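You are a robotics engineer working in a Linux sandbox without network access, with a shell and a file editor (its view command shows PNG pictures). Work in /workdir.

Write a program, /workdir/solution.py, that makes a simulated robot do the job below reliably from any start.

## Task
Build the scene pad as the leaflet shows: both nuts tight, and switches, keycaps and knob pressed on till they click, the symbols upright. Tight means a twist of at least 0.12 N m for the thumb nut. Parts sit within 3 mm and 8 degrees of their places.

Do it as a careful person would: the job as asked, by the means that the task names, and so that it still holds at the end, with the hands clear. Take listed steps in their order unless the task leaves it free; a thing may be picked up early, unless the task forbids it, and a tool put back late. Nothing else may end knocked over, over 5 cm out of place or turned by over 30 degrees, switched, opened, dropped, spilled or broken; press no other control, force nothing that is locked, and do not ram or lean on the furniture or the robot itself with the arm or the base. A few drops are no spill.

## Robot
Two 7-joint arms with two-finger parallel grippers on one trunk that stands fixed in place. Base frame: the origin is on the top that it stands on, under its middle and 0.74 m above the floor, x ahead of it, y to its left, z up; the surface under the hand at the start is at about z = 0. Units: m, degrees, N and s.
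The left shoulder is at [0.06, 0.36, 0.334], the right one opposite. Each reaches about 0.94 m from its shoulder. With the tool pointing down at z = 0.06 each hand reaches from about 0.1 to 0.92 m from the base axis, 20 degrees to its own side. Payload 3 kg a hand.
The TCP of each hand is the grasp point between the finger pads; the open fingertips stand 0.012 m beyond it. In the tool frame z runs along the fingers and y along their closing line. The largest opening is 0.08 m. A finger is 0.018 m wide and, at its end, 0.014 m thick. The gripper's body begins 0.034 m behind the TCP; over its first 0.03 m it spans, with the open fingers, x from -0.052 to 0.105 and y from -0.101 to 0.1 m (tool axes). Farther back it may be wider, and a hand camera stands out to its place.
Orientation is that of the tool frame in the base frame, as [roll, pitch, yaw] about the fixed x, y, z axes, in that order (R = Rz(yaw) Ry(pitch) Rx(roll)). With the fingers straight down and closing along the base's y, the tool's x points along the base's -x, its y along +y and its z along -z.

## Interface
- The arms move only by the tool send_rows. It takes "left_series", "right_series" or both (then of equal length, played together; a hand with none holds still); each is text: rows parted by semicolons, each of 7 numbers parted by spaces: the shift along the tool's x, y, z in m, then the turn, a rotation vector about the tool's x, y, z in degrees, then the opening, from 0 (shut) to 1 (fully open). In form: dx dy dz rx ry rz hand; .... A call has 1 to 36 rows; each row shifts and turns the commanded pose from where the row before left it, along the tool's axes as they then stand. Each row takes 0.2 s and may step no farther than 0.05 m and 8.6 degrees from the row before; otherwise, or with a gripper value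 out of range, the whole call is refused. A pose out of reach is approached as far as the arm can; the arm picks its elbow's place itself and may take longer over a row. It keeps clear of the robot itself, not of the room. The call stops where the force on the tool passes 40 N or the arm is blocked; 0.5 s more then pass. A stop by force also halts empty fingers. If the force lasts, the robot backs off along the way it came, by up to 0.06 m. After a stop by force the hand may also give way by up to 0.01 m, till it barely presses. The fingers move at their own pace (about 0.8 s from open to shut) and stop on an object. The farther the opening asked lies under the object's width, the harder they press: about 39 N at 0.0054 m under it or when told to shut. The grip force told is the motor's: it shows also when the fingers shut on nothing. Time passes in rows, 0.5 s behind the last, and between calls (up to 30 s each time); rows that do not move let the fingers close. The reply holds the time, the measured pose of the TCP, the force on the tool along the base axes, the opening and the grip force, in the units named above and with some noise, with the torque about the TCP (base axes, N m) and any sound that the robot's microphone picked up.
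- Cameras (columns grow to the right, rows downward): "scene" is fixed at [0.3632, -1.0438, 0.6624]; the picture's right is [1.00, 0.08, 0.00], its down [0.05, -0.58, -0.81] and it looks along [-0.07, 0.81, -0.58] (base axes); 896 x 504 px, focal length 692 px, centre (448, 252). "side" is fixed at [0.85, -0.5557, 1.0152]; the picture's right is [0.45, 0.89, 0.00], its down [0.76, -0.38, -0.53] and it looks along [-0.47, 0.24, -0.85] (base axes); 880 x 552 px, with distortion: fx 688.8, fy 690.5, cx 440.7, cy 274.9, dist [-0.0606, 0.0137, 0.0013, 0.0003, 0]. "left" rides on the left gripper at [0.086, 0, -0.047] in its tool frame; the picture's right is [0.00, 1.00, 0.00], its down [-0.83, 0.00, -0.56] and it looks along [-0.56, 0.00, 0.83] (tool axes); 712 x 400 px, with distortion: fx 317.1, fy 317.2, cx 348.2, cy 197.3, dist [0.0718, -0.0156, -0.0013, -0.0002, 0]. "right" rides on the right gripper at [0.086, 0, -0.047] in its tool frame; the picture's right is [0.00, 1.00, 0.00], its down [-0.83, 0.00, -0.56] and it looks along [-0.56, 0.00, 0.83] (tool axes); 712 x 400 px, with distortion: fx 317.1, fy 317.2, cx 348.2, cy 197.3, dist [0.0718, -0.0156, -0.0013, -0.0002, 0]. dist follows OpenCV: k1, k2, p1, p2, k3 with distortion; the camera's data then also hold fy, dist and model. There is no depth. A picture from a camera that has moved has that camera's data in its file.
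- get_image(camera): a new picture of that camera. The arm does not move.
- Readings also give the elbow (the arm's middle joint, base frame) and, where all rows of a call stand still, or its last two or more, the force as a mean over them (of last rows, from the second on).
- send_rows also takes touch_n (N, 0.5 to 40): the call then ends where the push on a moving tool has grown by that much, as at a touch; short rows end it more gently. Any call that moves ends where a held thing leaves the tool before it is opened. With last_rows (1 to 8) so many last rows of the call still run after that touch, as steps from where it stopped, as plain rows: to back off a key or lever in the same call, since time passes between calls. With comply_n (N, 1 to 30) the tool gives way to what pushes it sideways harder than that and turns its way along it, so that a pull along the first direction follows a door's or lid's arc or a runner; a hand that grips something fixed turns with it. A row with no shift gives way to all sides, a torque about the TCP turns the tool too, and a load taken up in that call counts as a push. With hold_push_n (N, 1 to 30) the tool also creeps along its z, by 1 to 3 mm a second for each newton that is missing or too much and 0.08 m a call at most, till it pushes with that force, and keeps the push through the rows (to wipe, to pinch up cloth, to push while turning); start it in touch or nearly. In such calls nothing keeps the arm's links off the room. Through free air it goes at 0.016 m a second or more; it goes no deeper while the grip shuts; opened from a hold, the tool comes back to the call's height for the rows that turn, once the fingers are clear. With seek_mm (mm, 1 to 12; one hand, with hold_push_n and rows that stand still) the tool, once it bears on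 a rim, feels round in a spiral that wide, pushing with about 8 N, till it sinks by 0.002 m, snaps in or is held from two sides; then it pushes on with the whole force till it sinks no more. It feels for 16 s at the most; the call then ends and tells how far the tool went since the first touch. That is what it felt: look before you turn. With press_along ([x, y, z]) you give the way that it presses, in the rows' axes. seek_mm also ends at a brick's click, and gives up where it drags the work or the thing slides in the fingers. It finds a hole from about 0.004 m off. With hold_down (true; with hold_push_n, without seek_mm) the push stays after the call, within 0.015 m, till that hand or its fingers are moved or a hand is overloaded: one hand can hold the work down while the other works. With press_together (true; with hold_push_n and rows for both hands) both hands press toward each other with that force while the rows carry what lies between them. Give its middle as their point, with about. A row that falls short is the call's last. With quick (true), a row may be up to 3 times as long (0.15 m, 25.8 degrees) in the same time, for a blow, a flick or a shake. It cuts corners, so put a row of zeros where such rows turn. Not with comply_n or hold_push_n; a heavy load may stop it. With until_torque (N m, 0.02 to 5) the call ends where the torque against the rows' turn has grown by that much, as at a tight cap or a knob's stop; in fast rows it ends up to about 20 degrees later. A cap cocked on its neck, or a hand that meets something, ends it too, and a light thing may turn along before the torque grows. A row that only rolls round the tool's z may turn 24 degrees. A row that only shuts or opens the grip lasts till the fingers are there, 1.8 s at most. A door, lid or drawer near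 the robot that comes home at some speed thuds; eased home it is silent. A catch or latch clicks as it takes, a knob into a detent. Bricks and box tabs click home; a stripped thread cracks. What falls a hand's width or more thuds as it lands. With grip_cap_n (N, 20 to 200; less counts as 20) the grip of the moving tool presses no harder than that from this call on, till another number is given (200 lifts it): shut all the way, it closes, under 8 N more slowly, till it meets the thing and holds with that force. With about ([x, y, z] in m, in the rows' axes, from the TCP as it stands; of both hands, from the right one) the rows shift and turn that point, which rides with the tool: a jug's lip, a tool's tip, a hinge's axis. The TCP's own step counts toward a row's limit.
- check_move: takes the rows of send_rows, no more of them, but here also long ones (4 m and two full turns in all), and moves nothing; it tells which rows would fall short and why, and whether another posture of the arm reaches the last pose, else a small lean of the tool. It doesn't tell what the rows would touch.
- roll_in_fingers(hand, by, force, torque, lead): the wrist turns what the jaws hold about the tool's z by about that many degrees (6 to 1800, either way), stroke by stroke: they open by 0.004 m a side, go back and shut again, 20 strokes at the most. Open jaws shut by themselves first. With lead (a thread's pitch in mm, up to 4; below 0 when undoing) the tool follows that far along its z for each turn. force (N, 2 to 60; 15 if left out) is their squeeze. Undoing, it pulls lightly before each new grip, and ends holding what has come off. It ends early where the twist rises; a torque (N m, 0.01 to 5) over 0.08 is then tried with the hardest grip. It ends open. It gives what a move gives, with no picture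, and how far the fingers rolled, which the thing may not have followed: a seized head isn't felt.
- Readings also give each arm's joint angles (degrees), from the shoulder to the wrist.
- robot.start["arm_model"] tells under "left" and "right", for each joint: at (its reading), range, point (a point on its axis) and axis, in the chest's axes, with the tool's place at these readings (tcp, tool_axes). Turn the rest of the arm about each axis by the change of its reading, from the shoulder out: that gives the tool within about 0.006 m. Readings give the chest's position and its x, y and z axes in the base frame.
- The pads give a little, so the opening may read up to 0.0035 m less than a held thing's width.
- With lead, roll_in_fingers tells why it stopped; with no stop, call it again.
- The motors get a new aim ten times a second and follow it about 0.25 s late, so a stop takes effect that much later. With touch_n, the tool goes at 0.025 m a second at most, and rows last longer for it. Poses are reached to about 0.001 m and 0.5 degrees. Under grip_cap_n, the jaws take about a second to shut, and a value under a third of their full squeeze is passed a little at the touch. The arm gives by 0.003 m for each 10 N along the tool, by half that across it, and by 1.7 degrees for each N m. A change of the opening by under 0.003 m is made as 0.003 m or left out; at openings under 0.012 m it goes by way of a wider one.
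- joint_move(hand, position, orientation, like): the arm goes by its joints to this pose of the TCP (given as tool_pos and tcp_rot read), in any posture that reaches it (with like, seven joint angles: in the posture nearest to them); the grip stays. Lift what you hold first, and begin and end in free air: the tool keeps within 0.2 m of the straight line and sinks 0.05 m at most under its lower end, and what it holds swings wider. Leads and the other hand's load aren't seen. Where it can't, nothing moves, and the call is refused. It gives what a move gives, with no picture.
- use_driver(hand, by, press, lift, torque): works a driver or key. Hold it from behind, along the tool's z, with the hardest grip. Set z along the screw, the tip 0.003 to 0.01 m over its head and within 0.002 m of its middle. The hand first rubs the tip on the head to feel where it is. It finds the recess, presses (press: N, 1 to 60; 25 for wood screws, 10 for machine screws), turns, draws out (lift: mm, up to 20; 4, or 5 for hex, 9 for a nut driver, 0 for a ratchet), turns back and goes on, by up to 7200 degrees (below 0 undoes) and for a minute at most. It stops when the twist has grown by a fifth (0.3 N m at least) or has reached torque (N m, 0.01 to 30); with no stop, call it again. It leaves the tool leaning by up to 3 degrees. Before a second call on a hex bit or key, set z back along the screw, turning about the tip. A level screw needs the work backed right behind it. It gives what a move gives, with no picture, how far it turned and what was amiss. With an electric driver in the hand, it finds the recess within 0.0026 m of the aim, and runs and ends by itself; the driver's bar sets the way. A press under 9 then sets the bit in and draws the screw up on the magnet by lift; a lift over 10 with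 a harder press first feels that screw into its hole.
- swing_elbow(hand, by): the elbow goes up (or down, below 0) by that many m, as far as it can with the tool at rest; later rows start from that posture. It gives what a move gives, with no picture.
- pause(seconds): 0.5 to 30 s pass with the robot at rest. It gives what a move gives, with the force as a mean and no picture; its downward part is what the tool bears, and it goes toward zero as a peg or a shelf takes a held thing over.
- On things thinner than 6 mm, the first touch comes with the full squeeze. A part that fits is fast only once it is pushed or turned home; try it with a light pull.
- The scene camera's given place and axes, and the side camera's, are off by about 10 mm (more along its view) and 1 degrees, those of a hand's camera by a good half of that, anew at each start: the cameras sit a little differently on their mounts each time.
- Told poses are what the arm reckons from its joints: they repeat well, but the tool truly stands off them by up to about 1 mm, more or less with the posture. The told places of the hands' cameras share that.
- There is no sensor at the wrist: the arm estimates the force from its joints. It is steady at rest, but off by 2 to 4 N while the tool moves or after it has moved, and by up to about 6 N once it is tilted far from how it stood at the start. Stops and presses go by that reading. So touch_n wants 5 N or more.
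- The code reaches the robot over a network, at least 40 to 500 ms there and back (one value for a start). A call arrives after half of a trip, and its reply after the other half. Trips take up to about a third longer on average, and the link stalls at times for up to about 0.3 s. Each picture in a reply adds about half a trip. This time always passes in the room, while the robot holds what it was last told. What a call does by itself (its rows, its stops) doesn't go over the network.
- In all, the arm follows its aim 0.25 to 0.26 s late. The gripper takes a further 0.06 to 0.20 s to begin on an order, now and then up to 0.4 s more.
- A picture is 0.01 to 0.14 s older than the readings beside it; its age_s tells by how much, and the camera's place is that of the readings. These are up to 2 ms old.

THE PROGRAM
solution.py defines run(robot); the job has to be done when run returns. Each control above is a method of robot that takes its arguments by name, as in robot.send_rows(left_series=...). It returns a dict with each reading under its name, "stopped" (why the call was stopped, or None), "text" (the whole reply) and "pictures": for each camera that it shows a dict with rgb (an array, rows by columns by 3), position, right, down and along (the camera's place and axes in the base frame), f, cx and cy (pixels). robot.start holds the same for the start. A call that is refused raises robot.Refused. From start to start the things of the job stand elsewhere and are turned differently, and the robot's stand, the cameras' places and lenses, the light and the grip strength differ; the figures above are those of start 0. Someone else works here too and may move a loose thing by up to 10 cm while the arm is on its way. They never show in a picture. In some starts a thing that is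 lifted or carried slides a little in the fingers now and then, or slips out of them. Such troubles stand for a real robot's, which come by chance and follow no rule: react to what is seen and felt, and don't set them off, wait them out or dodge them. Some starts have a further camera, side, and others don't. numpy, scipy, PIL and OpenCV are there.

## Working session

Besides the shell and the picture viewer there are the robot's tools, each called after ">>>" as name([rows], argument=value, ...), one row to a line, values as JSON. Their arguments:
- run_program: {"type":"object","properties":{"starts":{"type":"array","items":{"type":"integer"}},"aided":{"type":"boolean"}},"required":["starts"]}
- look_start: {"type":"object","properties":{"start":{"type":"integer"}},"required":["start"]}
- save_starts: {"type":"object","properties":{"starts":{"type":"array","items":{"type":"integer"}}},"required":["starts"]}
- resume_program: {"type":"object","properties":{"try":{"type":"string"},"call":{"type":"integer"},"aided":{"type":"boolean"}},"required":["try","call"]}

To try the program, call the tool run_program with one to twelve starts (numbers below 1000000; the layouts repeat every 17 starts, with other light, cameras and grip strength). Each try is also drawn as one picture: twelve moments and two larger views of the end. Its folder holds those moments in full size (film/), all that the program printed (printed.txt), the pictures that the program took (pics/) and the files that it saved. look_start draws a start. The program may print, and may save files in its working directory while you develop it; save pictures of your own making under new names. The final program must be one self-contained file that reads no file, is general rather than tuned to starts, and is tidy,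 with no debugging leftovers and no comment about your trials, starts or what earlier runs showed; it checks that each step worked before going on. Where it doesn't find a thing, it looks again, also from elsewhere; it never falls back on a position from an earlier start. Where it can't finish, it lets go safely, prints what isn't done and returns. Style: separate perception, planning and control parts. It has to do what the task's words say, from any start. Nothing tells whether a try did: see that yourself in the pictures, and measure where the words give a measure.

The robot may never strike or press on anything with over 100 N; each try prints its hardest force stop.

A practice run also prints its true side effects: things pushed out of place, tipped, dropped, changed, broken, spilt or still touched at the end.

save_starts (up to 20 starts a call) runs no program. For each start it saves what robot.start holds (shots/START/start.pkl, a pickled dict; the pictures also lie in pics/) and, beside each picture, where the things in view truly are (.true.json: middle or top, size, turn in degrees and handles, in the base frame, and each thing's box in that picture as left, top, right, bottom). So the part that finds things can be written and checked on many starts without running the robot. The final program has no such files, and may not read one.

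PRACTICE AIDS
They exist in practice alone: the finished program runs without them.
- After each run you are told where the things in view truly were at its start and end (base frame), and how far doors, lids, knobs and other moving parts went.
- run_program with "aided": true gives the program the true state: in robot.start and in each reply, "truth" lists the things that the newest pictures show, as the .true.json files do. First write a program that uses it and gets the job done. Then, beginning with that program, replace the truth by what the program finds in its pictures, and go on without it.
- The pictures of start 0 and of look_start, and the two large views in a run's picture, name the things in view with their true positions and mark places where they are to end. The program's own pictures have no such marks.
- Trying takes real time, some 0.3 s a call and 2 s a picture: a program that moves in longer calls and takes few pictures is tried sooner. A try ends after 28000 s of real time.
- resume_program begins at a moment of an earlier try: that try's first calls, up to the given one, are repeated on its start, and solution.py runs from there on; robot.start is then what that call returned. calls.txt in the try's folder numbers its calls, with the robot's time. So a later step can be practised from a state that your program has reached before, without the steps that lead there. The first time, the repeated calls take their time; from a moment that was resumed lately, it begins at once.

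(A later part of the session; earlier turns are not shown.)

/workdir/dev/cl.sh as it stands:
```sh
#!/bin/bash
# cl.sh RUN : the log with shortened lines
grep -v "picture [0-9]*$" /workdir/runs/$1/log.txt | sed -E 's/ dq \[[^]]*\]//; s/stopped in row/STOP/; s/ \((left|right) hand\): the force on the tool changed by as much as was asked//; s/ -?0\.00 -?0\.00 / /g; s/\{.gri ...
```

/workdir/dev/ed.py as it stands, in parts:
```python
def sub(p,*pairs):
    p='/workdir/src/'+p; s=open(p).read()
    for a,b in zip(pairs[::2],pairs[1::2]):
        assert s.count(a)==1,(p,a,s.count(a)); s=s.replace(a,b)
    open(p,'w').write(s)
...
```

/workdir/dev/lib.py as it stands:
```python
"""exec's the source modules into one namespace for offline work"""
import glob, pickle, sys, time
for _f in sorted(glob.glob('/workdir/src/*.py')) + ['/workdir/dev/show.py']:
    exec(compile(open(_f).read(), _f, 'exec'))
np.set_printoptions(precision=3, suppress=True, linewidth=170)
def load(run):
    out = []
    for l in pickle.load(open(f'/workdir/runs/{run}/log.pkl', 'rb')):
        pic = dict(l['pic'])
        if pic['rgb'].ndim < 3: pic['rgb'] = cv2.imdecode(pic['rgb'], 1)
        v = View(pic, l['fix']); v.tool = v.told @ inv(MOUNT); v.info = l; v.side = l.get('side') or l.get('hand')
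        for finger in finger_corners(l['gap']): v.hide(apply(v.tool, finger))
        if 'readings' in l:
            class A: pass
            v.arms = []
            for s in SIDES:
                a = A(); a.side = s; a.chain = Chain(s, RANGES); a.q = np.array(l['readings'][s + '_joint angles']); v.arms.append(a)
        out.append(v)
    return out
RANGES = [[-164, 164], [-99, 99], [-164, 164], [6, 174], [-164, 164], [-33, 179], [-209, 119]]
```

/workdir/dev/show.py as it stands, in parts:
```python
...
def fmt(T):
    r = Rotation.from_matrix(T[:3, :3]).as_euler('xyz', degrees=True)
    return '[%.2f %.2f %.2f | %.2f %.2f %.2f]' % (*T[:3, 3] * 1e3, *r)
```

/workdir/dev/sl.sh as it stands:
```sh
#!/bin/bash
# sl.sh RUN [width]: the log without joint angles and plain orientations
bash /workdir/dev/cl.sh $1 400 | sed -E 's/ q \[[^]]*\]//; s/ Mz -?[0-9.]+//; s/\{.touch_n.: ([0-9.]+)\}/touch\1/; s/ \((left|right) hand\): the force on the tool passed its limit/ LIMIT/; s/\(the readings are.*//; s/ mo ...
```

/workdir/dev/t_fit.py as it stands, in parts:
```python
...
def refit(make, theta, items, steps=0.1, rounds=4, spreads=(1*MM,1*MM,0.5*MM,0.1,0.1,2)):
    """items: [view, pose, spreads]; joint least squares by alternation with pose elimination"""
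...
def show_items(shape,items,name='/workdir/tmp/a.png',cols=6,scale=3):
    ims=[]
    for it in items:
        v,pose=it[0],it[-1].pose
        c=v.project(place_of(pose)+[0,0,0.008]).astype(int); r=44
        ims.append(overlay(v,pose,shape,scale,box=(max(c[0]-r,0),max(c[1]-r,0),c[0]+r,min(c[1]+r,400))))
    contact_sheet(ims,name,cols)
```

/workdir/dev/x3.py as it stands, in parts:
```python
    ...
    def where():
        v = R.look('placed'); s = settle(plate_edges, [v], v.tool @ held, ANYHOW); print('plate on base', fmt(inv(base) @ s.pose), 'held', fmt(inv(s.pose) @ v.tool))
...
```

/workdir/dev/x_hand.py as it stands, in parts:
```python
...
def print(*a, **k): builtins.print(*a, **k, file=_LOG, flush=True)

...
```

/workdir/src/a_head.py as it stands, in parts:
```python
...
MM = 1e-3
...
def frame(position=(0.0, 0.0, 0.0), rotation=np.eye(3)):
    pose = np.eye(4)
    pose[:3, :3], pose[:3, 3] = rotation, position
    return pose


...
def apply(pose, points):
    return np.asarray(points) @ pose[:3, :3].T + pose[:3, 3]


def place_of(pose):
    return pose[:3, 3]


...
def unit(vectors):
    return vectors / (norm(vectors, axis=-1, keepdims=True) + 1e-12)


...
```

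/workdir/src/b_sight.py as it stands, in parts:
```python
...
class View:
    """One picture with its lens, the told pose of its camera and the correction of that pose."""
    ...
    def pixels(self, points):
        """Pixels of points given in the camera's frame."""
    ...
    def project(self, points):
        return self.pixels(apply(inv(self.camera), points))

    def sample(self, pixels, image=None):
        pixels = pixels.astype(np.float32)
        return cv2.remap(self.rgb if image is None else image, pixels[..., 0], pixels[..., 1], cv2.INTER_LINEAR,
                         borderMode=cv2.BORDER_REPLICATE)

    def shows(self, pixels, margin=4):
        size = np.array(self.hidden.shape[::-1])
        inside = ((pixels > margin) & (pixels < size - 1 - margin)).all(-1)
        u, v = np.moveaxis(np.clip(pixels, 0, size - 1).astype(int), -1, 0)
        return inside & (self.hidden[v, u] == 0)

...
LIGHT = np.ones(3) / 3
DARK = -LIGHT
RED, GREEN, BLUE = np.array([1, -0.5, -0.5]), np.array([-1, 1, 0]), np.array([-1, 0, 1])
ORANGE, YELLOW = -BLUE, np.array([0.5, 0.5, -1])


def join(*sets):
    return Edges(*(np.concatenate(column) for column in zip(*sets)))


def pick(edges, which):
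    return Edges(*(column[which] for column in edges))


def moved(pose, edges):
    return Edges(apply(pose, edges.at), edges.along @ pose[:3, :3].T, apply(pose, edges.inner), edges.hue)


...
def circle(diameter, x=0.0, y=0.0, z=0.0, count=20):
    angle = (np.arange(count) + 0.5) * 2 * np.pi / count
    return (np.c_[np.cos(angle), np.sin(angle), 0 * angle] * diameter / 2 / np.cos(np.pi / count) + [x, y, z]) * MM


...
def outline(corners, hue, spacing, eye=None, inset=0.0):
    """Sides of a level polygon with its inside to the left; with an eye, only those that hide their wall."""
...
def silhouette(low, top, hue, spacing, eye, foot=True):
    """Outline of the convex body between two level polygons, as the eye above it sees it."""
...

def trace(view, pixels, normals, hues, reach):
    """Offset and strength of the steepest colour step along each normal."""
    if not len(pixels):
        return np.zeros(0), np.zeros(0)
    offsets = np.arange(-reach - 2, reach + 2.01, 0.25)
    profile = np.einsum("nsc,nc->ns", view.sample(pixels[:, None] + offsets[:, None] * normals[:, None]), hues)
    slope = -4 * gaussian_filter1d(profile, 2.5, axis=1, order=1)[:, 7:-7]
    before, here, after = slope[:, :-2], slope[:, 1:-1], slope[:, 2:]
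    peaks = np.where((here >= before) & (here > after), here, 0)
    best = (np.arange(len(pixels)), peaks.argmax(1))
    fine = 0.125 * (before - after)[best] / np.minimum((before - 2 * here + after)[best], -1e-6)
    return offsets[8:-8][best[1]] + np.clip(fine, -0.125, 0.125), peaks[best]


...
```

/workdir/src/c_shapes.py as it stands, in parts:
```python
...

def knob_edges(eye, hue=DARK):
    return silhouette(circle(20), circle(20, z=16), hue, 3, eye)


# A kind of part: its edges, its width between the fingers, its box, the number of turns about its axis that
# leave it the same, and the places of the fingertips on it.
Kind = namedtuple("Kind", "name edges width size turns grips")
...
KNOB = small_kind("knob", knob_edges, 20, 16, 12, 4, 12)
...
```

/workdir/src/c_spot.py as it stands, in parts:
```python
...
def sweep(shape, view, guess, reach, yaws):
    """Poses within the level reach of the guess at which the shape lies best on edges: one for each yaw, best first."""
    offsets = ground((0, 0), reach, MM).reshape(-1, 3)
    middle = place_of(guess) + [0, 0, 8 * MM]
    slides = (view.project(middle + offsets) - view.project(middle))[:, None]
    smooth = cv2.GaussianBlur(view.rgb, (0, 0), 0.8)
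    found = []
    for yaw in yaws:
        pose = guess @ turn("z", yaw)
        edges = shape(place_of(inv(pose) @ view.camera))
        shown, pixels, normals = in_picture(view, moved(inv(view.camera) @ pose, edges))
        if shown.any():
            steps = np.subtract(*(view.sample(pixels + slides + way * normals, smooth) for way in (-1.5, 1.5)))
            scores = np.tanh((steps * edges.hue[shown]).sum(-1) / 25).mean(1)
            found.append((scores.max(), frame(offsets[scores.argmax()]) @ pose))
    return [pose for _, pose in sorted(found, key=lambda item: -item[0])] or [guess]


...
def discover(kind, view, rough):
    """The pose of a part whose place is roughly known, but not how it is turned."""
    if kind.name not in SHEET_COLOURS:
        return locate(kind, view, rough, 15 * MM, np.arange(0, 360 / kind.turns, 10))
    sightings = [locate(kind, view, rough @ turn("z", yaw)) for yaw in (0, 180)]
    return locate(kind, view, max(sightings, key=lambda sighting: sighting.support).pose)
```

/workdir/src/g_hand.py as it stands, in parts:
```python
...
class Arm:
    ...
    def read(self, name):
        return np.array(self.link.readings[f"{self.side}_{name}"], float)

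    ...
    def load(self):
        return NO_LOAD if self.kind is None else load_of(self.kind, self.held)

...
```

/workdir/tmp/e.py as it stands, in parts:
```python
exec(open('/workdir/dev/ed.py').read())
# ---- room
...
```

View /workdir/tmp/v.png

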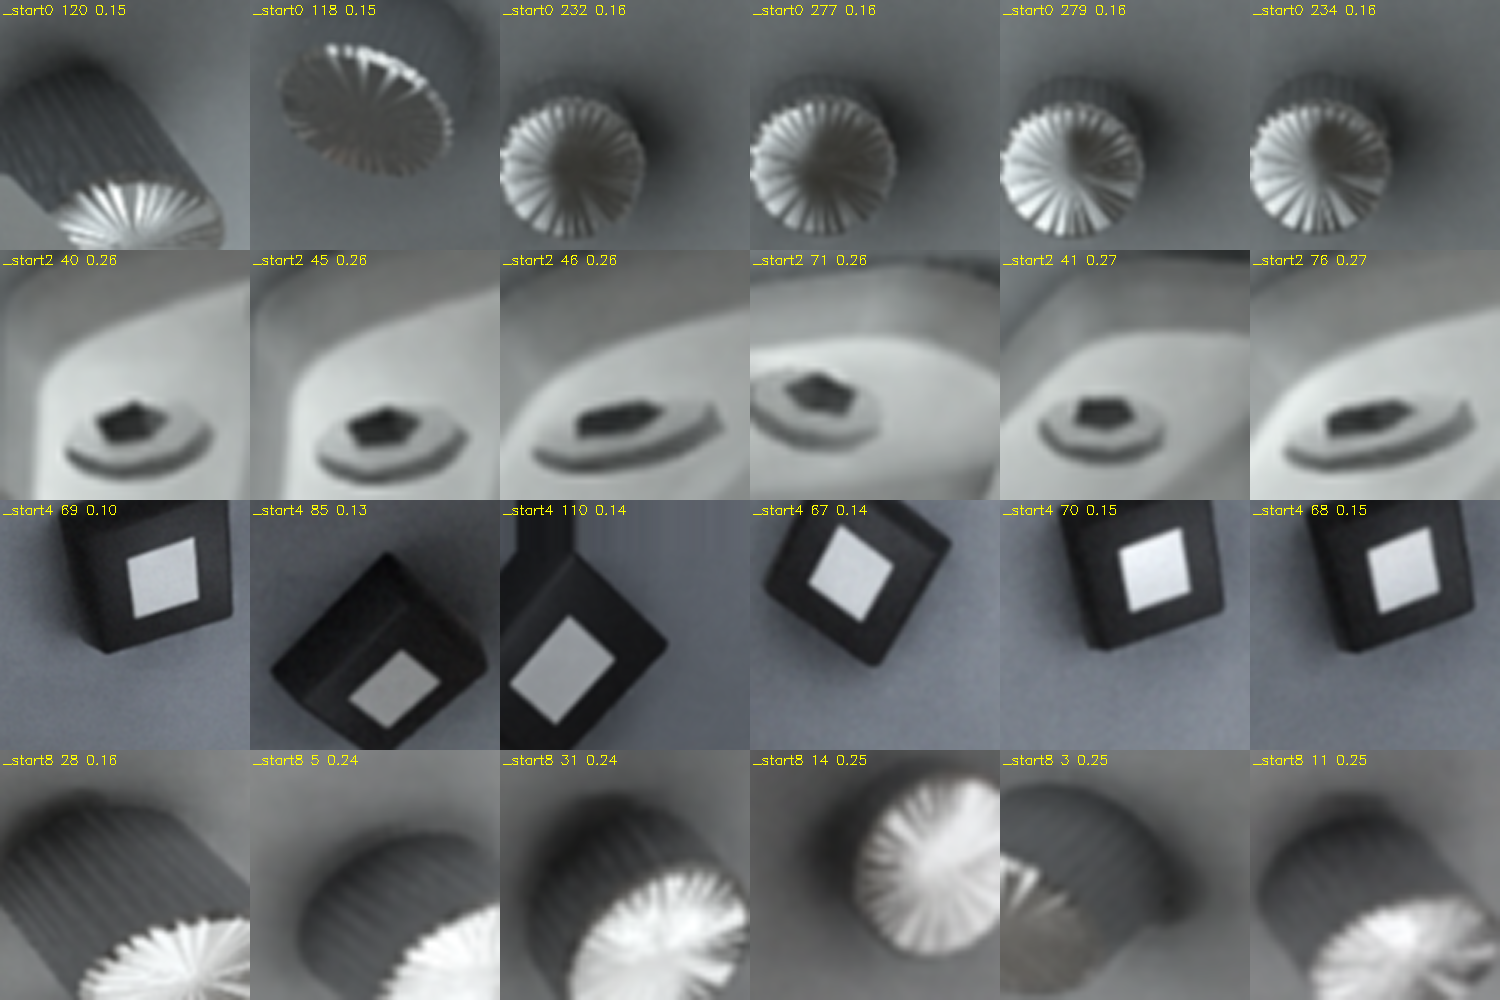

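```bash
cd /workdir; cat dev/ed.py; python - <<'E'
exec(open('dev/ed.py').read())
sub('b_sight.py', '''ORANGE, YELLOW = -BLUE, np.array([0.5, 0.5, -1])
''', '''ORANGE, YELLOW = -BLUE, np.array([0.5, 0.5, -1])
SHINY = np.zeros(3)                                         # may be lighter or darker
''', '''def trace(view, pixels, normals, hues, reach):
    """Offset and strength of the steepest colour step along each normal."""
''', '''def contrast(steps, hues):
    """How well colour steps suit the hues that are expected of them."""
    return np.where(hues.any(-1), (steps * hues).sum(-1), np.abs(steps.mean(-1)))


def trace(view, pixels, normals, hues, reach):
    """Offset and strength of the steepest colour step along each normal."""
''', '''    profile = np.einsum("nsc,nc->ns", view.sample(pixels[:, None] + offsets[:, None] * normals[:, None]), hues)
    slope = -4 * gaussian_filter1d(profile, 2.5, axis=1, order=1)[:, 7:-7]
''', '''    profile = view.sample(pixels[:, None] + offsets[:, None] * normals[:, None])
    slope = contrast(-4 * gaussian_filter1d(profile, 2.5, axis=1, order=1)[:, 7:-7], hues[:, None])
''')
sub('c_spot.py', '''np.tanh((steps * edges.hue[shown]).sum(-1) / 25)''', '''np.tanh(contrast(steps, edges.hue[shown]) / 25)''')
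E
cat > dev/t_knob1.py <<'E'
exec(open('/workdir/dev/t_fit.py').read())
def make(th,eye):
    top=circle(th[0],z=th[1],count=40)
    side=silhouette(circle(th[2]),circle(th[2],z=th[1]),DARK,2,eye)
    return join(outline(top,SHINY,2),pick(side,side.at[:,2]<(th[1]-0.5)*MM))
items=[]
for run,c in (('031_start0',(0.2755,-0.4945)),('031_start8',(0.202,0.104))):
    V=load(run); c=np.r_[c,0]
    cand=[]
    for n,v in enumerate(V):
        p=v.project(c+[0,0,0.008]); loc=apply(inv(v.camera),c)
        if loc[2]>0.03 and v.shows(p,25) and norm(loc)<0.26 and n>10: cand.append((norm(loc),n))
    for d,n in sorted(cand)[:18]:
        k=KNOB._replace(edges=partial(make,[19.6,16,20]))
        s=discover(k,V[n],frame(c)); print(run,n,round(d,2),fmt(s.pose),round(s.support,2),s.count)
        items.append([V[n],s.pose])
    del V
th=refit(make,[19.6,16,20],items)
show_items(partial(make,th),items)
E
python dev/t_knob1.py
```

```text
def sub(p,*pairs):
    p='/workdir/src/'+p; s=open(p).read()
    for a,b in zip(pairs[::2],pairs[1::2]):
        assert s.count(a)==1,(p,a,s.count(a)); s=s.replace(a,b)
    open(p,'w').write(s)
def between(p,a,b,new):
    p='/workdir/src/'+p; s=open(p).read(); assert s.count(a)==1,(p,a,s.count(a)); i=s.index(a); j=s.index(b,i+1) if b else len(s)
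    open(p,'w').write(s[:i]+new+s[j:])
031_start0 120 0.15 [271.15 -501.50 0.03 | -0.01 0.01 0.46] 0.55 38
031_start0 118 0.15 [271.01 -502.56 -0.03 | 0.00 0.01 19.82] 0.45 74
031_start0 232 0.16 [278.08 -498.30 -0.07 | 0.00 -0.00 9.32] 0.26 74
031_start0 277 0.16 [277.43 -497.97 0.06 | -0.00 -0.00 -1.53] 0.32 74
031_start0 279 0.16 [272.34 -502.05 -0.79 | -0.01 -0.01 20.11] 0.46 74
031_start0 234 0.16 [277.46 -495.58 -0.03 | -0.00 0.01 0.57] 0.24 74
031_start0 171 0.16 [276.20 -494.43 0.06 | 0.00 -0.00 20.00] 0.26 74
031_start0 189 0.16 [272.21 -502.18 -0.85 | -0.01 -0.01 19.55] 0.5 74
031_start0 170 0.16 [273.48 -500.56 0.01 | -0.00 0.00 -1.14] 0.26 72
031_start0 259 0.17 [271.09 -502.29 -0.56 | 0.01 0.00 19.89] 0.39 76
031_start0 214 0.17 [270.92 -501.78 -0.84 | 0.01 0.01 11.48] 0.39 76
031_start0 98 0.17 [269.57 -508.64 -1.62 | -0.00 0.01 7.08] 0.53 76
031_start0 119 0.18 [272.23 -503.28 -0.83 | 0.00 -0.01 1.44] 0.53 74
031_start0 153 0.21 [271.88 -505.13 -1.25 | 0.01 -0.01 10.37] 0.64 76
031_start0 96 0.21 [270.43 -504.90 -0.71 | 0.01 -0.00 9.79] 0.76 74
031_start0 97 0.21 [270.61 -504.58 -0.80 | 0.00 -0.01 21.02] 0.75 76
031_start0 107 0.23 [269.40 -502.15 -0.58 | 0.00 -0.01 21.52] 0.62 76
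031_start8 28 0.16 [193.72 105.76 -0.73 | 0.00 0.01 18.56] 0.57 74
031_start8 31 0.24 [195.47 105.79 -0.28 | 0.02 -0.01 7.40] 0.47 76
031_start8 14 0.25 [196.63 102.10 -0.19 | -0.01 0.01 20.27] 0.61 74
031_start8 11 0.25 [196.12 105.65 0.53 | 0.00 -0.01 -2.16] 0.68 74
[19.37 15.67 20.06] support 0.45 [0.53 0.31 0.2  0.21 0.47 0.22 0.24 0.45 0.21 0.37 0.49 0.51 0.47 0.66 0.65 0.75 0.57 0.47 0.39 0.58 0.69]
[19.28 15.51 20.06] support 0.48 [0.45 0.36 0.26 0.25 0.51 0.24 0.24 0.5  0.22 0.41 0.58 0.66 0.46 0.7  0.62 0.75 0.63 0.54 0.46 0.57 0.66]
[19.27 15.42 20.04] support 0.49 [0.47 0.34 0.3  0.26 0.51 0.28 0.22 0.47 0.28 0.45 0.58 0.72 0.47 0.64 0.62 0.71 0.62 0.55 0.57 0.59 0.69]
[19.29 15.38 20.05] support 0.50 [0.44 0.38 0.27 0.29 0.51 0.24 0.23 0.47 0.26 0.47 0.57 0.78 0.5  0.67 0.62 0.72 0.64 0.54 0.57 0.59 0.65]
[19.31 15.34 20.05] support 0.49 [0.41 0.36 0.27 0.25 0.51 0.26 0.24 0.47 0.28 0.49 0.57 0.79 0.49 0.68 0.66 0.72 0.64 0.5  0.57 0.58 0.62]
sd [0.04 0.05 0.04]
```

View /workdir/tmp/a.png

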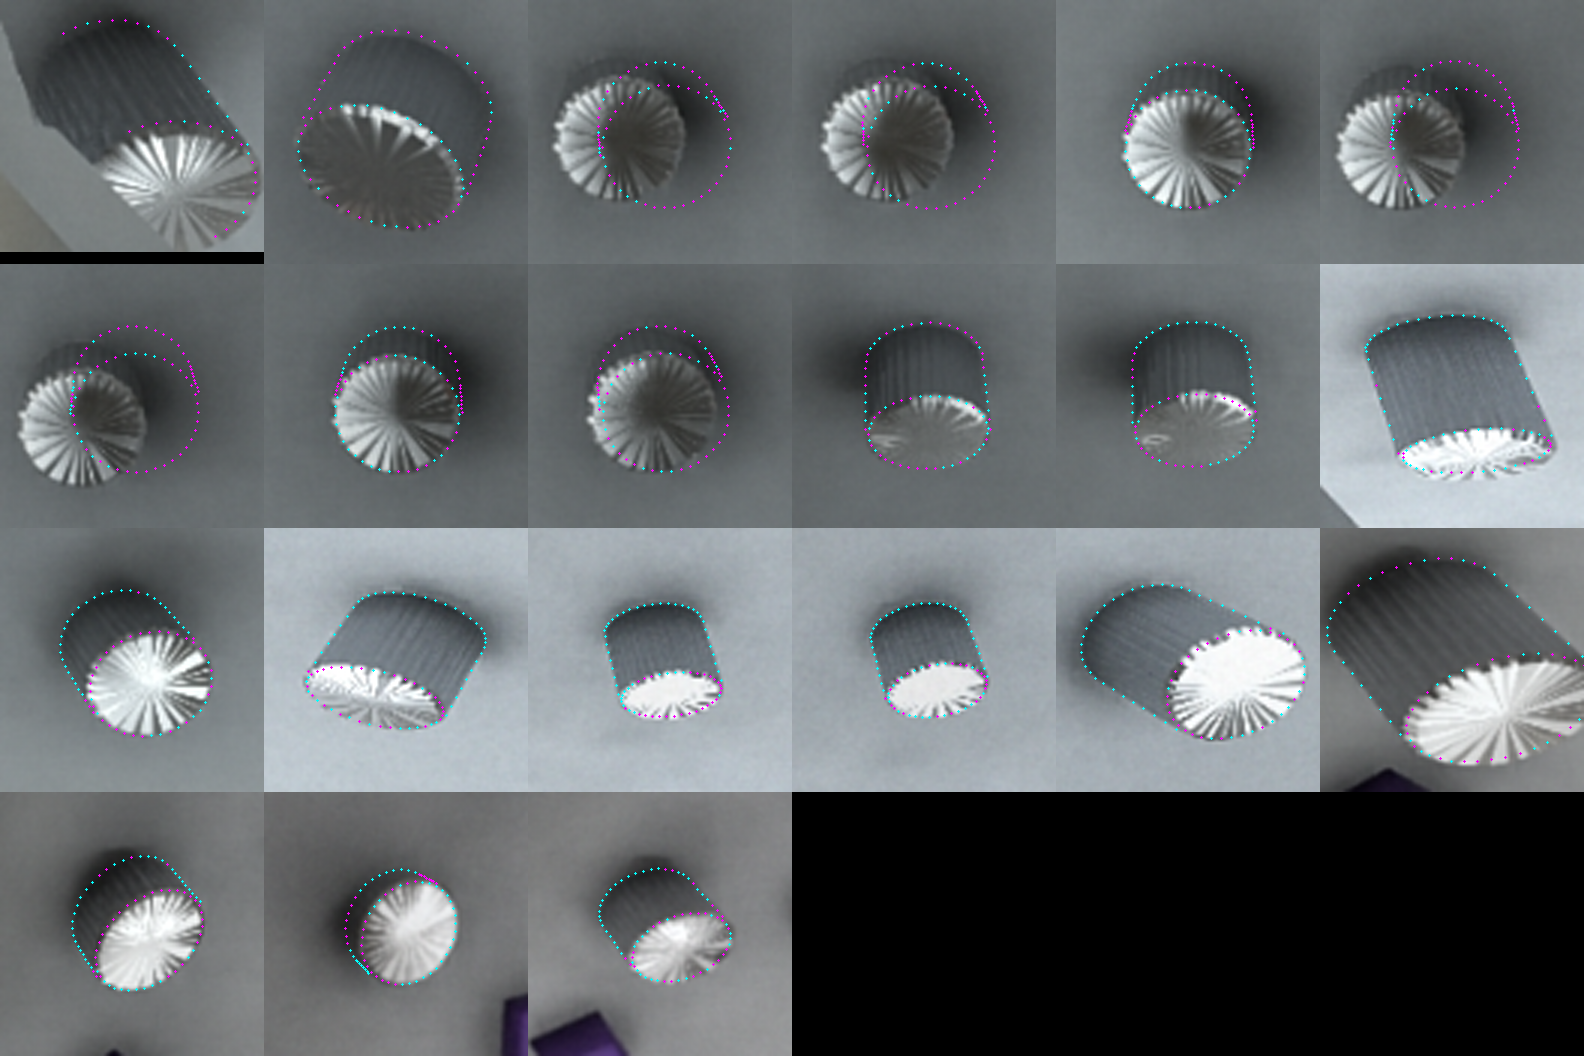

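```bash
cd /workdir; cat > dev/t_knob2.py <<'E'
exec(open('/workdir/dev/t_fit.py').read())
def make(th,eye):
    top=circle(th[0],z=th[1],count=30)
    side=silhouette(circle(th[2]),circle(th[2],z=th[1]),DARK,2,eye)
    return join(outline(top,LIGHT,2),pick(side,side.at[:,2]<(th[1]-0.5)*MM))
import os
if not os.path.exists('tmp/knobs.pkl'):
    keep=[]
    for run,c in (('031_start0',(0.2755,-0.4945)),('031_start8',(0.202,0.104))):
        V=load(run); c=np.r_[c,0]; cand=[]
        for n,v in enumerate(V):
            p=v.project(c+[0,0,0.008]); loc=apply(inv(v.camera),c)
            if loc[2]>0.03 and v.shows(p,25) and norm(loc)<0.26 and n>10: cand.append((norm(loc),n))
        keep+=[(run,n,d,c,V[n].info) for d,n in sorted(cand)[:18]]; del V
    pickle.dump(keep,open('tmp/knobs.pkl','wb'))
for close in (0,5):
  items=[]
  for run,n,d,c,l in pickle.load(open('tmp/knobs.pkl','rb')):
    pic=dict(l['pic']); pic['rgb']=cv2.imdecode(pic['rgb'],1)
    if close: pic['rgb']=cv2.morphologyEx(pic['rgb'],cv2.MORPH_CLOSE,cv2.getStructuringElement(cv2.MORPH_ELLIPSE,(close,close)))
    v=View(pic,l['fix'])
    k=KNOB._replace(edges=partial(make,[19.3,15.5,20]))
    s=discover(k,v,frame(c)); print(n,l['side'][0],np.round(place_of(s.pose)*1e3,1),round(s.support,2),end=' | ')
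    items.append([v,s.pose])
  print()
  th=refit(make,[19.3,15.5,20],items)
show_items(partial(make,th),items)
E
python dev/t_knob2.py | cut -c1-1200
```

```text
120 r [ 271.8 -502.6    0. ] 0.38 | 118 r [ 279.6 -489.2    0.4] 0.27 | 232 r [ 272.2 -502.     0. ] 0.45 | 277 r [ 272.2 -501.8   -0.3] 0.45 | 279 r [ 272.2 -501.9   -0.1] 0.5 | 234 r [ 272.1 -501.8   -0. ] 0.52 | 171 r [ 272.2 -501.9   -0.3] 0.45 | 189 r [ 272.  -502.1   -0.2] 0.48 | 170 r [ 272.5 -502.1   -0.2] 0.45 | 259 r [ 270.4 -501.5   -0.5] 0.53 | 214 r [ 270.4 -501.5   -0.6] 0.58 | 98 l [ 270.2 -506.7   -0.6] 0.73 | 119 r [ 272.1 -503.1   -0.9] 0.55 | 153 l [ 271.7 -503.7   -0.3] 0.56 | 96 l [ 270.8 -504.1    0. ] 0.71 | 97 l [ 270.9 -503.9   -0.1] 0.77 | 107 l [ 269.3 -502.1   -0.6] 0.7 | 28 l [194.2 105.8  -0. ] 0.58 | 31 l [195.3 105.8  -0.7] 0.59 | 14 r [196.5 102.1   0.2] 0.58 | 11 r [196.  105.8   0.4] 0.65 | 
[19.15 15.37 20.07] support 0.54 [0.37 0.25 0.44 0.45 0.47 0.48 0.5  0.5  0.45 0.53 0.55 0.68 0.58 0.55 0.7  0.78 0.7  0.61 0.56 0.61 0.59]
[19.11 15.32 20.09] support 0.54 [0.38 0.2  0.45 0.44 0.45 0.48 0.5  0.45 0.44 0.53 0.56 0.71 0.56 0.56 0.71 0.81 0.73 0.52 0.64 0.59 0.61]
[19.11 15.3  20.07] support 0.53 [0.37 0.22 0.41 0.44 0.45 0.44 0.48 0.47 0.45 0.53 0.55 0.71 0.56 0.56 0.71 0.75 0.71 0.5  0.65 0.58 0.64]
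[19.14 15.29 20.04] support 0.53 [0.37 0.23 0.39 0.45 0.45 0.52 0.5  0.47 0.44 0.53 0.55 0.71 0.58 0.55 0.67 0.75 0.68 0.48 0.65 0.58 0.59]
[19.17 15.26 20.02] support 0.53 [0.37 0.27 0.39 0.48 0.45 0.52 0.5  0.45 0.44 0.53 0.55 0.71 0.59 0.56 0.68 0.77 0.68 0.48 0.64 0.59 0.58]
sd [0.04 0.05 0.04]
120 r [ 271.6 -502.3    0.2] 0.34 | 118 r [ 279.5 -488.7    0.1] 0.23 | 232 r [ 272.2 -502.    -0.1] 0.39 | 277 r [ 272.  -501.9   -0.2] 0.39 | 279 r [ 272.3 -502.1   -0.5] 0.5 | 234 r [ 272.1 -501.9   -0.3] 0.41 | 171 r [ 272.2 -501.9   -0.4] 0.44 | 189 r [ 272.  -502.2   -0.5] 0.48 | 170 r [ 272.5 -502.1   -0.4] 0.42 | 259 r [ 270.6 -501.7   -0.4] 0.53 | 214 r [ 270.9 -501.9   -0.2] 0.55 | 98 l [ 270.5 -505.6   -0.1] 0.7 | 119 r [ 272.  -502.7   -0.6] 0.53 | 153 l [ 271.8 -503.4   -0.2] 0.59 | 96 l [ 271.  -503.9   -0.1] 0.79 | 97 l [ 271.  -503.8   -0.1] 0.76 | 107 l [ 270.  -501.9   -0.1] 0.67 | 28 l [194.5 105.7   0.2] 0.53 | 31 l [196.  105.9  -0.4] 0.45 | 14 r [196.3 102.   -0.1] 0.31 | 11 r [196.3 105.9   0.5] 0.47 | 
[19.07 15.45 20.05] support 0.49 [0.33 0.21 0.37 0.38 0.47 0.42 0.41 0.48 0.44 0.52 0.53 0.73 0.55 0.59 0.79 0.74 0.66 0.52 0.42 0.31 0.44]
[18.99 15.44 20.05] support 0.50 [0.34 0.2  0.35 0.41 0.47 0.42 0.42 0.5  0.44 0.55 0.48 0.74 0.53 0.59 0.77 0.77 0.66 0.52 0.45 0.39 0.42]
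[18.97 15.43 20.04] support 0.49 [0.36 0.21 0.31 0.36 0.45 0.42 0.38 0.45 0.42 0.53 0.48 0.71 0.55 0.59 0.77 0.77 0.67 0.5  0.48 0.42 0.48]
[19.   15.42 20.01] support 0.49 [0.37 0.23 0.34 0.38 0.45 0.42 0.42 0.44 0.42 0.53 0.5  0.7  0.55 0.61 0.76 0.79 0.64 0.5  0.47 0.38 0.48]
[19.03 15.39 20.01] support 0.50 [0.36 0.23 0.34 0.39 0.45 0.44 0.42 0.47 0.42 0.53 0.52 0.73 0.55 0.61 0.76 0.77 0.66 0.48 0.47 0.41 0.42]
sd [0.04 0.05 0.04]
```

```bash
cd /workdir; python - <<'E'
s=open('dev/t_knob2.py').read()
s=s.replace('''    return join(outline(top,LIGHT,2),pick(side,side.at[:,2]<(th[1]-0.5)*MM))''','''    rim=outline(top,LIGHT,2); far=(rim.at[:,:2]*unit(eye[:2])).sum(1)<-3*MM
    if eye[2]<1.5*norm(eye[:2]): rim.hue[far]=SHINY
    return join(rim,pick(side,side.at[:,2]<(th[1]-0.5)*MM))''').replace('(0,5)','(0,)').replace('19.3,15.5','19.15,15.3')
open('dev/t_knob3.py','w').write(s)
E
python dev/t_knob3.py | cut -c1-1200 | head -2;  sed -i 's/eye\[2\]<1.5\*norm(eye\[:2\])/True/' dev/t_knob3.py; python dev/t_knob3.py | cut -c1-1200 | head -2
```

```text
120 r [ 271.6 -502.4    0.2] 0.47 | 118 r [ 271.4 -501.6    0.1] 0.39 | 232 r [ 272.2 -502.     0.3] 0.44 | 277 r [ 272.2 -501.9   -0.2] 0.5 | 279 r [ 272.3 -502.    -0.1] 0.52 | 234 r [ 272.1 -501.9    0.1] 0.5 | 171 r [ 272.1 -501.9   -0.1] 0.5 | 189 r [ 272.2 -502.2   -0.2] 0.48 | 170 r [ 272.5 -502.1    0. ] 0.45 | 259 r [ 270.3 -501.7   -0.4] 0.55 | 214 r [ 270.5 -501.7   -0.4] 0.56 | 98 l [ 270.6 -505.4    0. ] 0.8 | 119 r [ 272.2 -503.2   -0.8] 0.58 | 153 l [ 271.8 -503.6   -0.2] 0.73 | 96 l [ 270.7 -504.3   -0.3] 0.71 | 97 l [ 270.9 -503.7    0.1] 0.77 | 107 l [ 270.1 -501.9    0.1] 0.73 | 28 l [194.4 105.8   0.2] 0.56 | 31 l [195.4 105.8  -0.6] 0.64 | 14 r [196.4 102.1   0.3] 0.58 | 11 r [195.9 105.8   0.3] 0.56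 | 
[19.08 15.25 20.02] support 0.56 [0.43 0.39 0.44 0.47 0.5  0.48 0.48 0.45 0.44 0.56 0.56 0.72 0.59 0.76 0.67 0.74 0.71 0.53 0.61 0.59 0.56]
120 r [ 271.6 -502.4    0.2] 0.47 | 118 r [ 271.4 -501.6    0.1] 0.39 | 232 r [ 272.6 -502.1    0.1] 0.45 | 277 r [ 272.2 -501.9    0. ] 0.48 | 279 r [ 272.3 -502.    -0. ] 0.53 | 234 r [ 272.  -501.9   -0. ] 0.53 | 171 r [ 272.3 -502.     0.1] 0.5 | 189 r [ 272.2 -502.3   -0.2] 0.52 | 170 r [ 272.5 -502.1    0.1] 0.53 | 259 r [ 270.3 -501.7   -0.4] 0.55 | 214 r [ 270.5 -501.7   -0.4] 0.56 | 98 l [ 270.6 -505.4    0. ] 0.8 | 119 r [ 272.2 -503.2   -0.6] 0.62 | 153 l [ 271.8 -503.6   -0.2] 0.73 | 96 l [ 270.7 -504.3   -0.3] 0.71 | 97 l [ 270.9 -503.7    0.1] 0.77 | 107 l [ 270.1 -501.9    0.1] 0.73 | 28 l [194.4 105.8   0.2] 0.56 | 31 l [195.4 105.8  -0.5] 0.64 | 14 r [196.4 102.1   0.3] 0.58 | 11 r [195.9 105.8   0.3] 0.56 | 
[19.07 15.27 20.04] support 0.56 [0.43 0.39 0.44 0.48 0.52 0.5  0.45 0.52 0.5  0.56 0.56 0.72 0.59 0.76 0.67 0.74 0.71 0.53 0.61 0.59 0.56]
```

```bash
cd /workdir; python - <<'E'
exec(open('dev/ed.py').read())
sub('c_shapes.py','''def knob_edges(eye, hue=DARK):
    return silhouette(circle(20), circle(20, z=16), hue, 3, eye)
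''','''def knob_edges(eye, hue=DARK):
    rim = outline(circle(19.1, z=15.3, count=30), LIGHT, 2)
    rim.hue[rim.at[:, :2] @ unit(eye[:2]) < -3 * MM] = SHINY
    side = silhouette(circle(20), circle(20, z=15.3), hue, 2, eye)
    return join(rim, pick(side, side.at[:, 2] < 15 * MM))
''')
E
bash dev/sl.sh 031_start2 | grep -B9 -A3 "slipped" | cut -c1-250; bash dev/sl.sh 031_start2 | grep -B16 -A22 "sit well" | grep -v "^ fit watch_hold" | cut -c1-200;
```

```text
 fit <genexpr> nut_edges [42] [152.26 -182.00 -0.07 | 12.25] 0.92/36 moved [0.03 0.01 -0.07 | 1.03]
 #165 269.0 l 5 rows [151.6 -181.4 33.2] [179.9 0.4 33.4] F [0.3 0.1 1.9] gap 29.2 
 #166 273.6 l 21 rows touch5.0 [151.3 -181.2 12.6] [179.9 0.4 33.4] F [0.9 0.3 2.5] gap 29.2 STOP 19
< touch True 0.0s
 #167 274.6 l 2 rows [151.3 -181.1 17.4] [179.9 0.4 33.4] F [1.5 1.2 0.9] gap 29.2 
 #168 275.7 l 1 rows grip [151.3 -181.2 17.6] [179.9 0.4 33.4] F [1.3 1.1 1.2] gap 16.5 
 #169 277.2 l 4 rows [151.9 -181.4 29.4] [179.9 0.4 33.4] F [0.6 -0.8 0.6] gap 16.5 
 #170 278.6 l 5 rows [151.7 -181.0 83.8] [179.9 0.4 33.4] F [0.3 0.2 1.7] gap 0.0 STOP 4 (left hand): the held thing left the tool; the commanded pose is now the measured
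 #171 279.9 r pause {'seconds': 0.6} [206.2 -203.1 744.5] [-180.0 -21.9 -133.0] F [0.0 0.9 -0.4] gap 23.8 
! SETBACK in take the nut slipped out of the fingers
> recover () 
> mount (left nut) 
> find (nut) 
 fit <genexpr> nut_edges [73] [155.10 -172.44 0.41 | 19.88] 0.44/36 moved [0.96 0.13 0.41 | 0.09]
 #266 610.5 l 6 rows [154.5 -171.9 33.2] [179.9 0.2 49.7] F [1.1 -1.2 2.9] gap 28.9 
 #267 615.0 l 21 rows touch5.0 [154.6 -172.2 12.6] [-180.0 0.2 49.7] F [1.5 -1.2 3.2] gap 28.9 STOP 19
< touch True 0.0s
 #268 616.1 l 2 rows [154.5 -171.9 17.5] [179.9 0.2 49.7] F [1.2 -1.0 1.4] gap 28.9 
 #269 617.4 l 1 rows grip [154.6 -171.9 17.5] [179.9 0.2 49.7] F [1.2 -1.0 1.5] gap 18.6 
 #270 618.8 l 4 rows [154.9 -172.3 29.3] [179.9 0.2 49.7] F [0.9 -0.5 1.5] gap 18.6 
 #271 620.5 l 5 rows [154.8 -171.7 85.2] [-180.0 0.2 49.7] F [1.7 -0.7 1.9] gap 18.6 
! SETBACK in take the nut doesn't sit well in the fingers
> recover () 
> put_aside () 
< aside (Plan(4 l [0.12 0.08 17.30 | 179.97 0.12 29.80]) Plan(18 l [0.12 0.08 17.30 | 179.97 0.12 29.80]) Plan(20 l [0.12 0.08 17.30 | 179.97 0.12 29.80]) ..4) 0.0s
> set_down ([365.69 -154.29 0.00 | -1.62]) 
 #273 623.5 l 10 rows [366.3 -154.0 84.6] [179.8 0.0 28.3] F [0.3 0.2 1.1] gap 18.6 
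 #274 625.0 l 4 rows [364.0 -154.0 42.1] [179.8 0.0 28.3] F [1.4 -0.9 2.0] gap 18.6 
 #275 630.4 l 25 rows touch5.0 [364.5 -154.0 17.4] [179.8 0.0 28.3] F [0.7 0.5 3.3] gap 18.6 STOP 24
< touch True 0.0s
 #276 631.5 l 1 rows grip [364.4 -154.0 17.4] [179.8 0.0 28.3] F [0.5 0.6 3.2] gap 29.7 
 #277 633.3 l 6 rows [364.4 -153.6 85.1] [179.8 0.1 28.3] F [0.4 -2.1 0.8] gap 29.7 
> mount (right nut) 
> find (nut) 
> examine (nut [365.03 -154.31 0.00 | 0.00]) 
< outlook (left [ 60.572 29.79 -1.588 116.778 1.431 33.45 -77. ]) 0.1s
 #278 634.6 l joint [367.7 -150.9 85.5] [-180.0 0.1 45.1] F [1.1 -0.2 2.1] gap 29.7 
 discover nut 75 [365.03 -154.31 0.00 | 0.00] 0.00/0 from [365.03 -154.31 0.00 | 0.00]
> examine (nut [108.13 -115.21 0.00 | 0.00]) 
< outlook (left [ 79.415 17.735 0.374 137.679 27.736 30.016 -125.) 0.1s
 #280 636.9 l joint [132.1 -115.6 81.8] [179.8 13.6 -0.2] F [2.0 -1.2 2.6] gap 29.7 
 discover nut 76 [103.26 -117.23 -0.02 | 9.97] 0.39/36 from [108.13 -115.21 0.00 | 0.00]
< next_to_search [ 0.196 -0.07 -0. ] 0.0s
< outlook (left [ 66.308 6.654 1.525 128.427 -0.25 44.921 -157.) 0.1s
```

```bash
cd /workdir; bash dev/sl.sh 031_start8 220 | grep -B32 -A3 "slipped" | grep -v "^ fit watch_hold.* 0\.[0-3][0-9]/"
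```

```text
< examine [371.61 435.98 5.88 | 12.72 0.02 -135.14] 0.1s
< find [371.61 435.98 5.88 | 12.72 0.02 -135.14] 0.1s
< to_seat (Plan(239 l [38.00 0.00 15.20 | 180.00 0.00 90.00]) Plan(242 l [38.00 -0.00 15.20 | -180.00 0.00 -90.00])) 0.1s
> take (board [371.61 435.98 5.88 | 12.72 0.02 -135.14] Plan(239 l [38.00 0.00 15.20 | 180.00 0.00 90.00])) 
 #89 167.1 r joint [467.8 150.1 492.0] [-179.1 3.8 -112.9] F [-1.1 -0.2 -0.6] gap 23.8 
 #90 169.8 r joint [206.0 -203.2 744.0] [-179.9 -21.7 -133.2] F [-0.7 0.3 -1.6] gap 23.8 
 #91 172.9 l joint [656.7 439.3 528.7] [139.0 -57.6 111.3] F [1.2 -0.8 1.8] gap 40.2 
 #92 175.0 l joint [624.6 502.7 274.5] [-142.3 -44.6 -5.3] F [2.8 0.5 0.4] gap 40.2 
 #93 177.1 l joint [330.0 423.2 95.5] [-179.6 -12.8 -45.3] F [0.8 0.7 1.5] gap 40.2 
 #94 178.3 l 1 rows grip [330.1 423.1 95.1] [-179.8 -12.7 -45.3] F [-0.4 0.9 1.7] gap 24.2 
 fit locate board_edges [25] [371.20 434.34 6.33 | 12.67 -0.11 -135.21] 0.85/130 moved [1.44 0.96 0.25 | -0.05 -0.14 -0.03]
 #96 180.8 l 4 rows [341.3 410.9 46.9] [179.9 -12.4 -45.1] F [-1.2 1.2 1.4] gap 24.2 
 fit locate board_edges [26] [371.20 434.65 6.68 | 13.01 -0.03 -134.99] 0.61/109 moved [-0.22 -0.14 0.39 | 0.34 0.13 0.19]
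 #98 183.2 l 5 rows [342.2 410.0 37.7] [179.9 -13.1 -44.7] F [1.3 0.5 2.6] gap 24.2 
 #99 187.0 l 15 rows touch5.0 [341.8 410.4 21.8] [179.9 -13.1 -44.7] F [-1.1 0.0 1.7] gap 24.2 
< touch False 0.0s
 #100 188.3 l 1 rows grip [341.9 410.5 21.8] [179.9 -13.1 -44.7] F [-1.1 0.2 1.8] gap 10.5 
 #101 189.9 l 4 rows [341.9 410.7 33.3] [179.9 -13.1 -44.7] F [1.0 1.4 -0.1] gap 10.5 
 #102 191.9 l 6 rows [331.2 420.8 95.0] [179.9 -13.1 -44.7] F [0.9 0.1 -0.5] gap 10.5 
> insert (board [-0.00 -0.00 14.00 | 0.00]) 
 #103 195.2 l 12 rows [273.7 167.4 95.5] [179.9 -0.2 -44.9] F [0.4 1.2 1.0] gap 10.5 
 #104 197.2 l 5 rows [217.0 224.0 95.3] [179.9 -0.2 -44.9] F [0.3 -0.4 -0.9] gap 10.5 
 fit watch_hold board_edges [27] [243.84 250.33 80.04 | -0.64 -0.56 -134.79] 0.69/59 in hand [0.29 -38.16 15.67 | 179.15 0.45 89.79]
 fit track_pad base_edges [27] [299.95 193.92 0.60 | 0.08 -0.04 -135.04] 0.98/178 moved [0.83 0.30 0.48 | 0.08 -0.04 -0.19]
 #106 199.7 l 5 rows [271.0 168.7 95.1] [-179.7 -0.8 -45.0] F [0.8 1.1 -0.7] gap 10.5 
 #107 201.1 l 3 rows [271.8 168.5 64.9] [-179.6 -0.9 -45.0] F [-0.6 -0.4 0.2] gap 10.5 
 #108 202.7 l 4 rows [272.1 168.5 53.2] [-179.6 -0.8 -45.0] F [-0.5 1.4 0.1] gap 10.5 
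 fit watch_hold board_edges [28] [298.98 194.53 38.01 | -0.08 0.22 -135.09] 0.77/65 in hand [0.30 -37.72 15.69 | 179.09 0.15 90.05]
 fit track_pad base_edges [27 28] [300.08 193.95 0.84 | 0.24 -0.19 -135.00] 0.95/189 moved [-0.11 0.08 0.24 | 0.24 -0.19 0.04]
 #110 205.1 l 5 rows [272.9 167.9 53.5] [180.0 -1.2 -45.0] F [1.0 -0.4 1.1] gap 10.5 
 #111 207.0 l 5 rows [274.0 167.9 53.1] [180.0 -1.2 -45.0] F [1.6 1.7 0.4] gap 0.0 STOP 5 (left hand): the held thing left the tool; the commanded pose is now the measured one
 #112 208.5 r pause {'seconds': 0.6} [206.3 -202.9 743.9] [-179.9 -21.8 -133.2] F [-0.5 0.4 -1.7] gap 23.8 
! SETBACK in insert the board slipped out of the fingers
> recover () 
 #113 210.1 l 4 rows [273.4 168.1 85.4] [180.0 -1.2 -45.0] F [2.0 0.4 0.2] gap 0.0 
> mount (board) 
```

```bash
cd /workdir; cat > dev/ins.py <<'E'
import sys,re
for run in sys.argv[1:]:
    print('==',run); cur=None
    for l in open(f'/workdir/runs/{run}/log.txt'):
        if l.startswith('> insert'):
            cur=dict(name=l[10:].split('[')[0].strip(),touch=[],pad=[],held=None,side='')
        elif cur is not None:
            if 'fit track_pad' in l:
                m=re.search(r'\[(-?[\d.]+) (-?[\d.]+) (-?[\d.]+) \|.*?\] ([\d.]+)/',l); cur['pad'].append(m.group(3)+'/'+m.group(4))
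            if 'in hand' in l:
                m=re.search(r'\] ([\d.]+)/\d+ moved.*in hand \[(\S+) (\S+) (\S+)',l); 
                if cur['held'] is None: cur['held']=m.group(2,3,4,1)
            if 'touch_n' in l:
                m=re.search(r'#\d+ \S+ (\w) .*?\[(\S+), (\S+), (\S+)\]',l); cur['touch'].append(m.group(4)); cur['side']=m.group(1)
            if l.startswith(('> press_top','> screw','< press','! SET','> is_home','> fasten')):
                print('%-14s %s pad z %s held %s touches %s %s'%(cur['name'],cur['side'],' '.join(cur['pad'][:2]),' '.join(cur['held'] or ()),' '.join(cur['touch']),'FAIL' if l[0]=='!' else '')); cur=None
E
python dev/ins.py 031_start0 031_start4 031_start2
```

```text
== 031_start0
board,         l pad z 0.64/0.97 0.69/0.94 held -0.79 37.40 15.74 0.86 touches 31.0 
plate,         l pad z 0.87/1.00 0.76/0.85 held -21.79 -0.26 11.79 0.92 touches 28.2 
left nut,      l pad z 0.47/0.97 0.52/0.93 held -0.15 -0.14 17.23 0.52 touches 42.4 
right nut,     l pad z 1.07/0.98 1.18/0.88 held -0.64 -0.20 17.24 0.57 touches 50.7 51.4 51.0 50.6 51.2 FAIL
right nut,     l pad z 0.80/1.00 0.70/1.00 held 0.13 -0.26 17.01 0.78 touches 50.5 50.6 51.1 42.7 
record switch, l pad z 0.91/1.00 0.87/1.00 held 0.79 0.00 15.23 0.58 touches 35.3 35.4 35.5 35.2 35.8 35.6 35.8 34.3 
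play switch,   l pad z 1.08/0.88 0.87/1.00 held -0.15 -0.00 15.14 0.58 touches 35.3 33.7 
pause switch,  l pad z 0.98/0.85 0.85/1.00 held 0.64 -0.00 15.08 0.73 touches 33.5 
stop switch,   l pad z 1.14/1.00 0.45/0.83 held -0.74 0.00 15.54 0.55 touches 35.2 35.1 
plus switch,   l pad z 1.42/0.91 1.15/0.81 held 0.03 0.00 15.20 0.45 touches 34.2 
minus switch,  l pad z 1.12/0.94 0.90/0.81 held 0.21 0.00 15.74 0.58 touches 33.3 
record cap,    l pad z 0.89/0.96 0.81/0.87 held -0.80 -0.30 12.98 0.53 touches 41.8 
play cap,      l pad z 0.94/0.95 0.69/0.90 held -2.00 -0.27 12.43 0.74 touches 41.1 
pause cap,     r pad z 0.26/0.86 0.14/0.93 held 0.00 0.48 13.25 0.81 touches 42.3 
stop cap,      l pad z 1.04/0.89 1.35/0.61 held -0.84 -0.14 13.16 0.62 touches 42.0 
plus cap,      l pad z 1.17/0.77 1.20/0.74 held -1.30 -0.39 12.88 0.68 touches 41.9 
minus cap,     l pad z 1.47/0.73 1.43/0.74 held 0.05 -0.00 11.66 0.63 touches 41.1 
== 031_start4
board,         l pad z 0.57/0.98 0.41/0.92 held -0.07 38.62 14.35 0.86 touches 31.8 
plate,         l pad z 0.36/1.00 0.28/0.95 held -22.80 0.45 12.76 0.91 touches 28.8 
left nut,      l pad z 1.47/0.99 1.42/0.96 held -0.12 0.64 17.18 0.83 touches 42.1 
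right nut,     l pad z 1.21/0.97 1.11/0.95 held 0.76 0.48 17.28 0.78 touches 42.9 
record switch, l pad z 1.11/1.00 0.81/1.00 held -0.05 0.59 15.51 0.63 touches 35.3 35.6 36.1 34.8 
play switch,   l pad z 0.91/0.91 0.76/0.84 held -0.50 0.59 15.77 0.60 touches 42.3 
pause switch,  l pad z 1.40/0.67 1.39/0.67 held 1.30 0.64 15.09 0.63 touches 34.2 
stop switch,   l pad z 1.20/0.68 1.19/0.68 held 0.62 0.58 15.06 0.51 touches 33.2 
plus switch,   l pad z 1.54/0.71 1.56/0.67 held 0.73 0.63 15.48 0.57 touches 33.4 
minus switch,  l pad z 1.23/0.72 1.17/0.65 held 0.18 0.40 15.50 0.57 touches 33.4 
record cap,    l pad z 1.62/0.77 1.71/0.85 held -1.23 0.66 13.07 0.68 touches 41.9 
play cap,      l pad z 1.53/0.81 1.27/0.89 held -0.43 0.64 13.52 0.80 touches 46.9 47.1 46.9 46.4 46.7 46.7 46.6 46.6 46.6 46.5 46.5 46.4 FAIL
play cap,      l pad z 1.52/0.82 1.27/0.79 held 1.01 0.13 13.34 0.78 touches 48.3 48.3 48.2 48.2 47.9 48.1 48.1 48.0 48.1 48.0 48.1 48.0 FAIL
play cap,      l pad z 1.23/0.81 1.34/0.79 held -0.74 0.43 12.89 0.57 touches 46.6 46.6 46.7 46.7 46.7 46.8 46.6 46.6 46.5 46.7 46.5 46.3 FAIL
== 031_start2
board,         l pad z 0.79/0.97 0.77/0.96 held -0.63 38.04 15.47 0.91 touches 30.1 
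plate,         l pad z 0.48/1.00 0.45/0.93 held -21.37 0.04 14.15 0.94 touches 30.1 
left nut,      r pad z -0.12/0.95 -0.39/0.96 held -0.54 0.30 17.08 0.86 touches 42.6 
```

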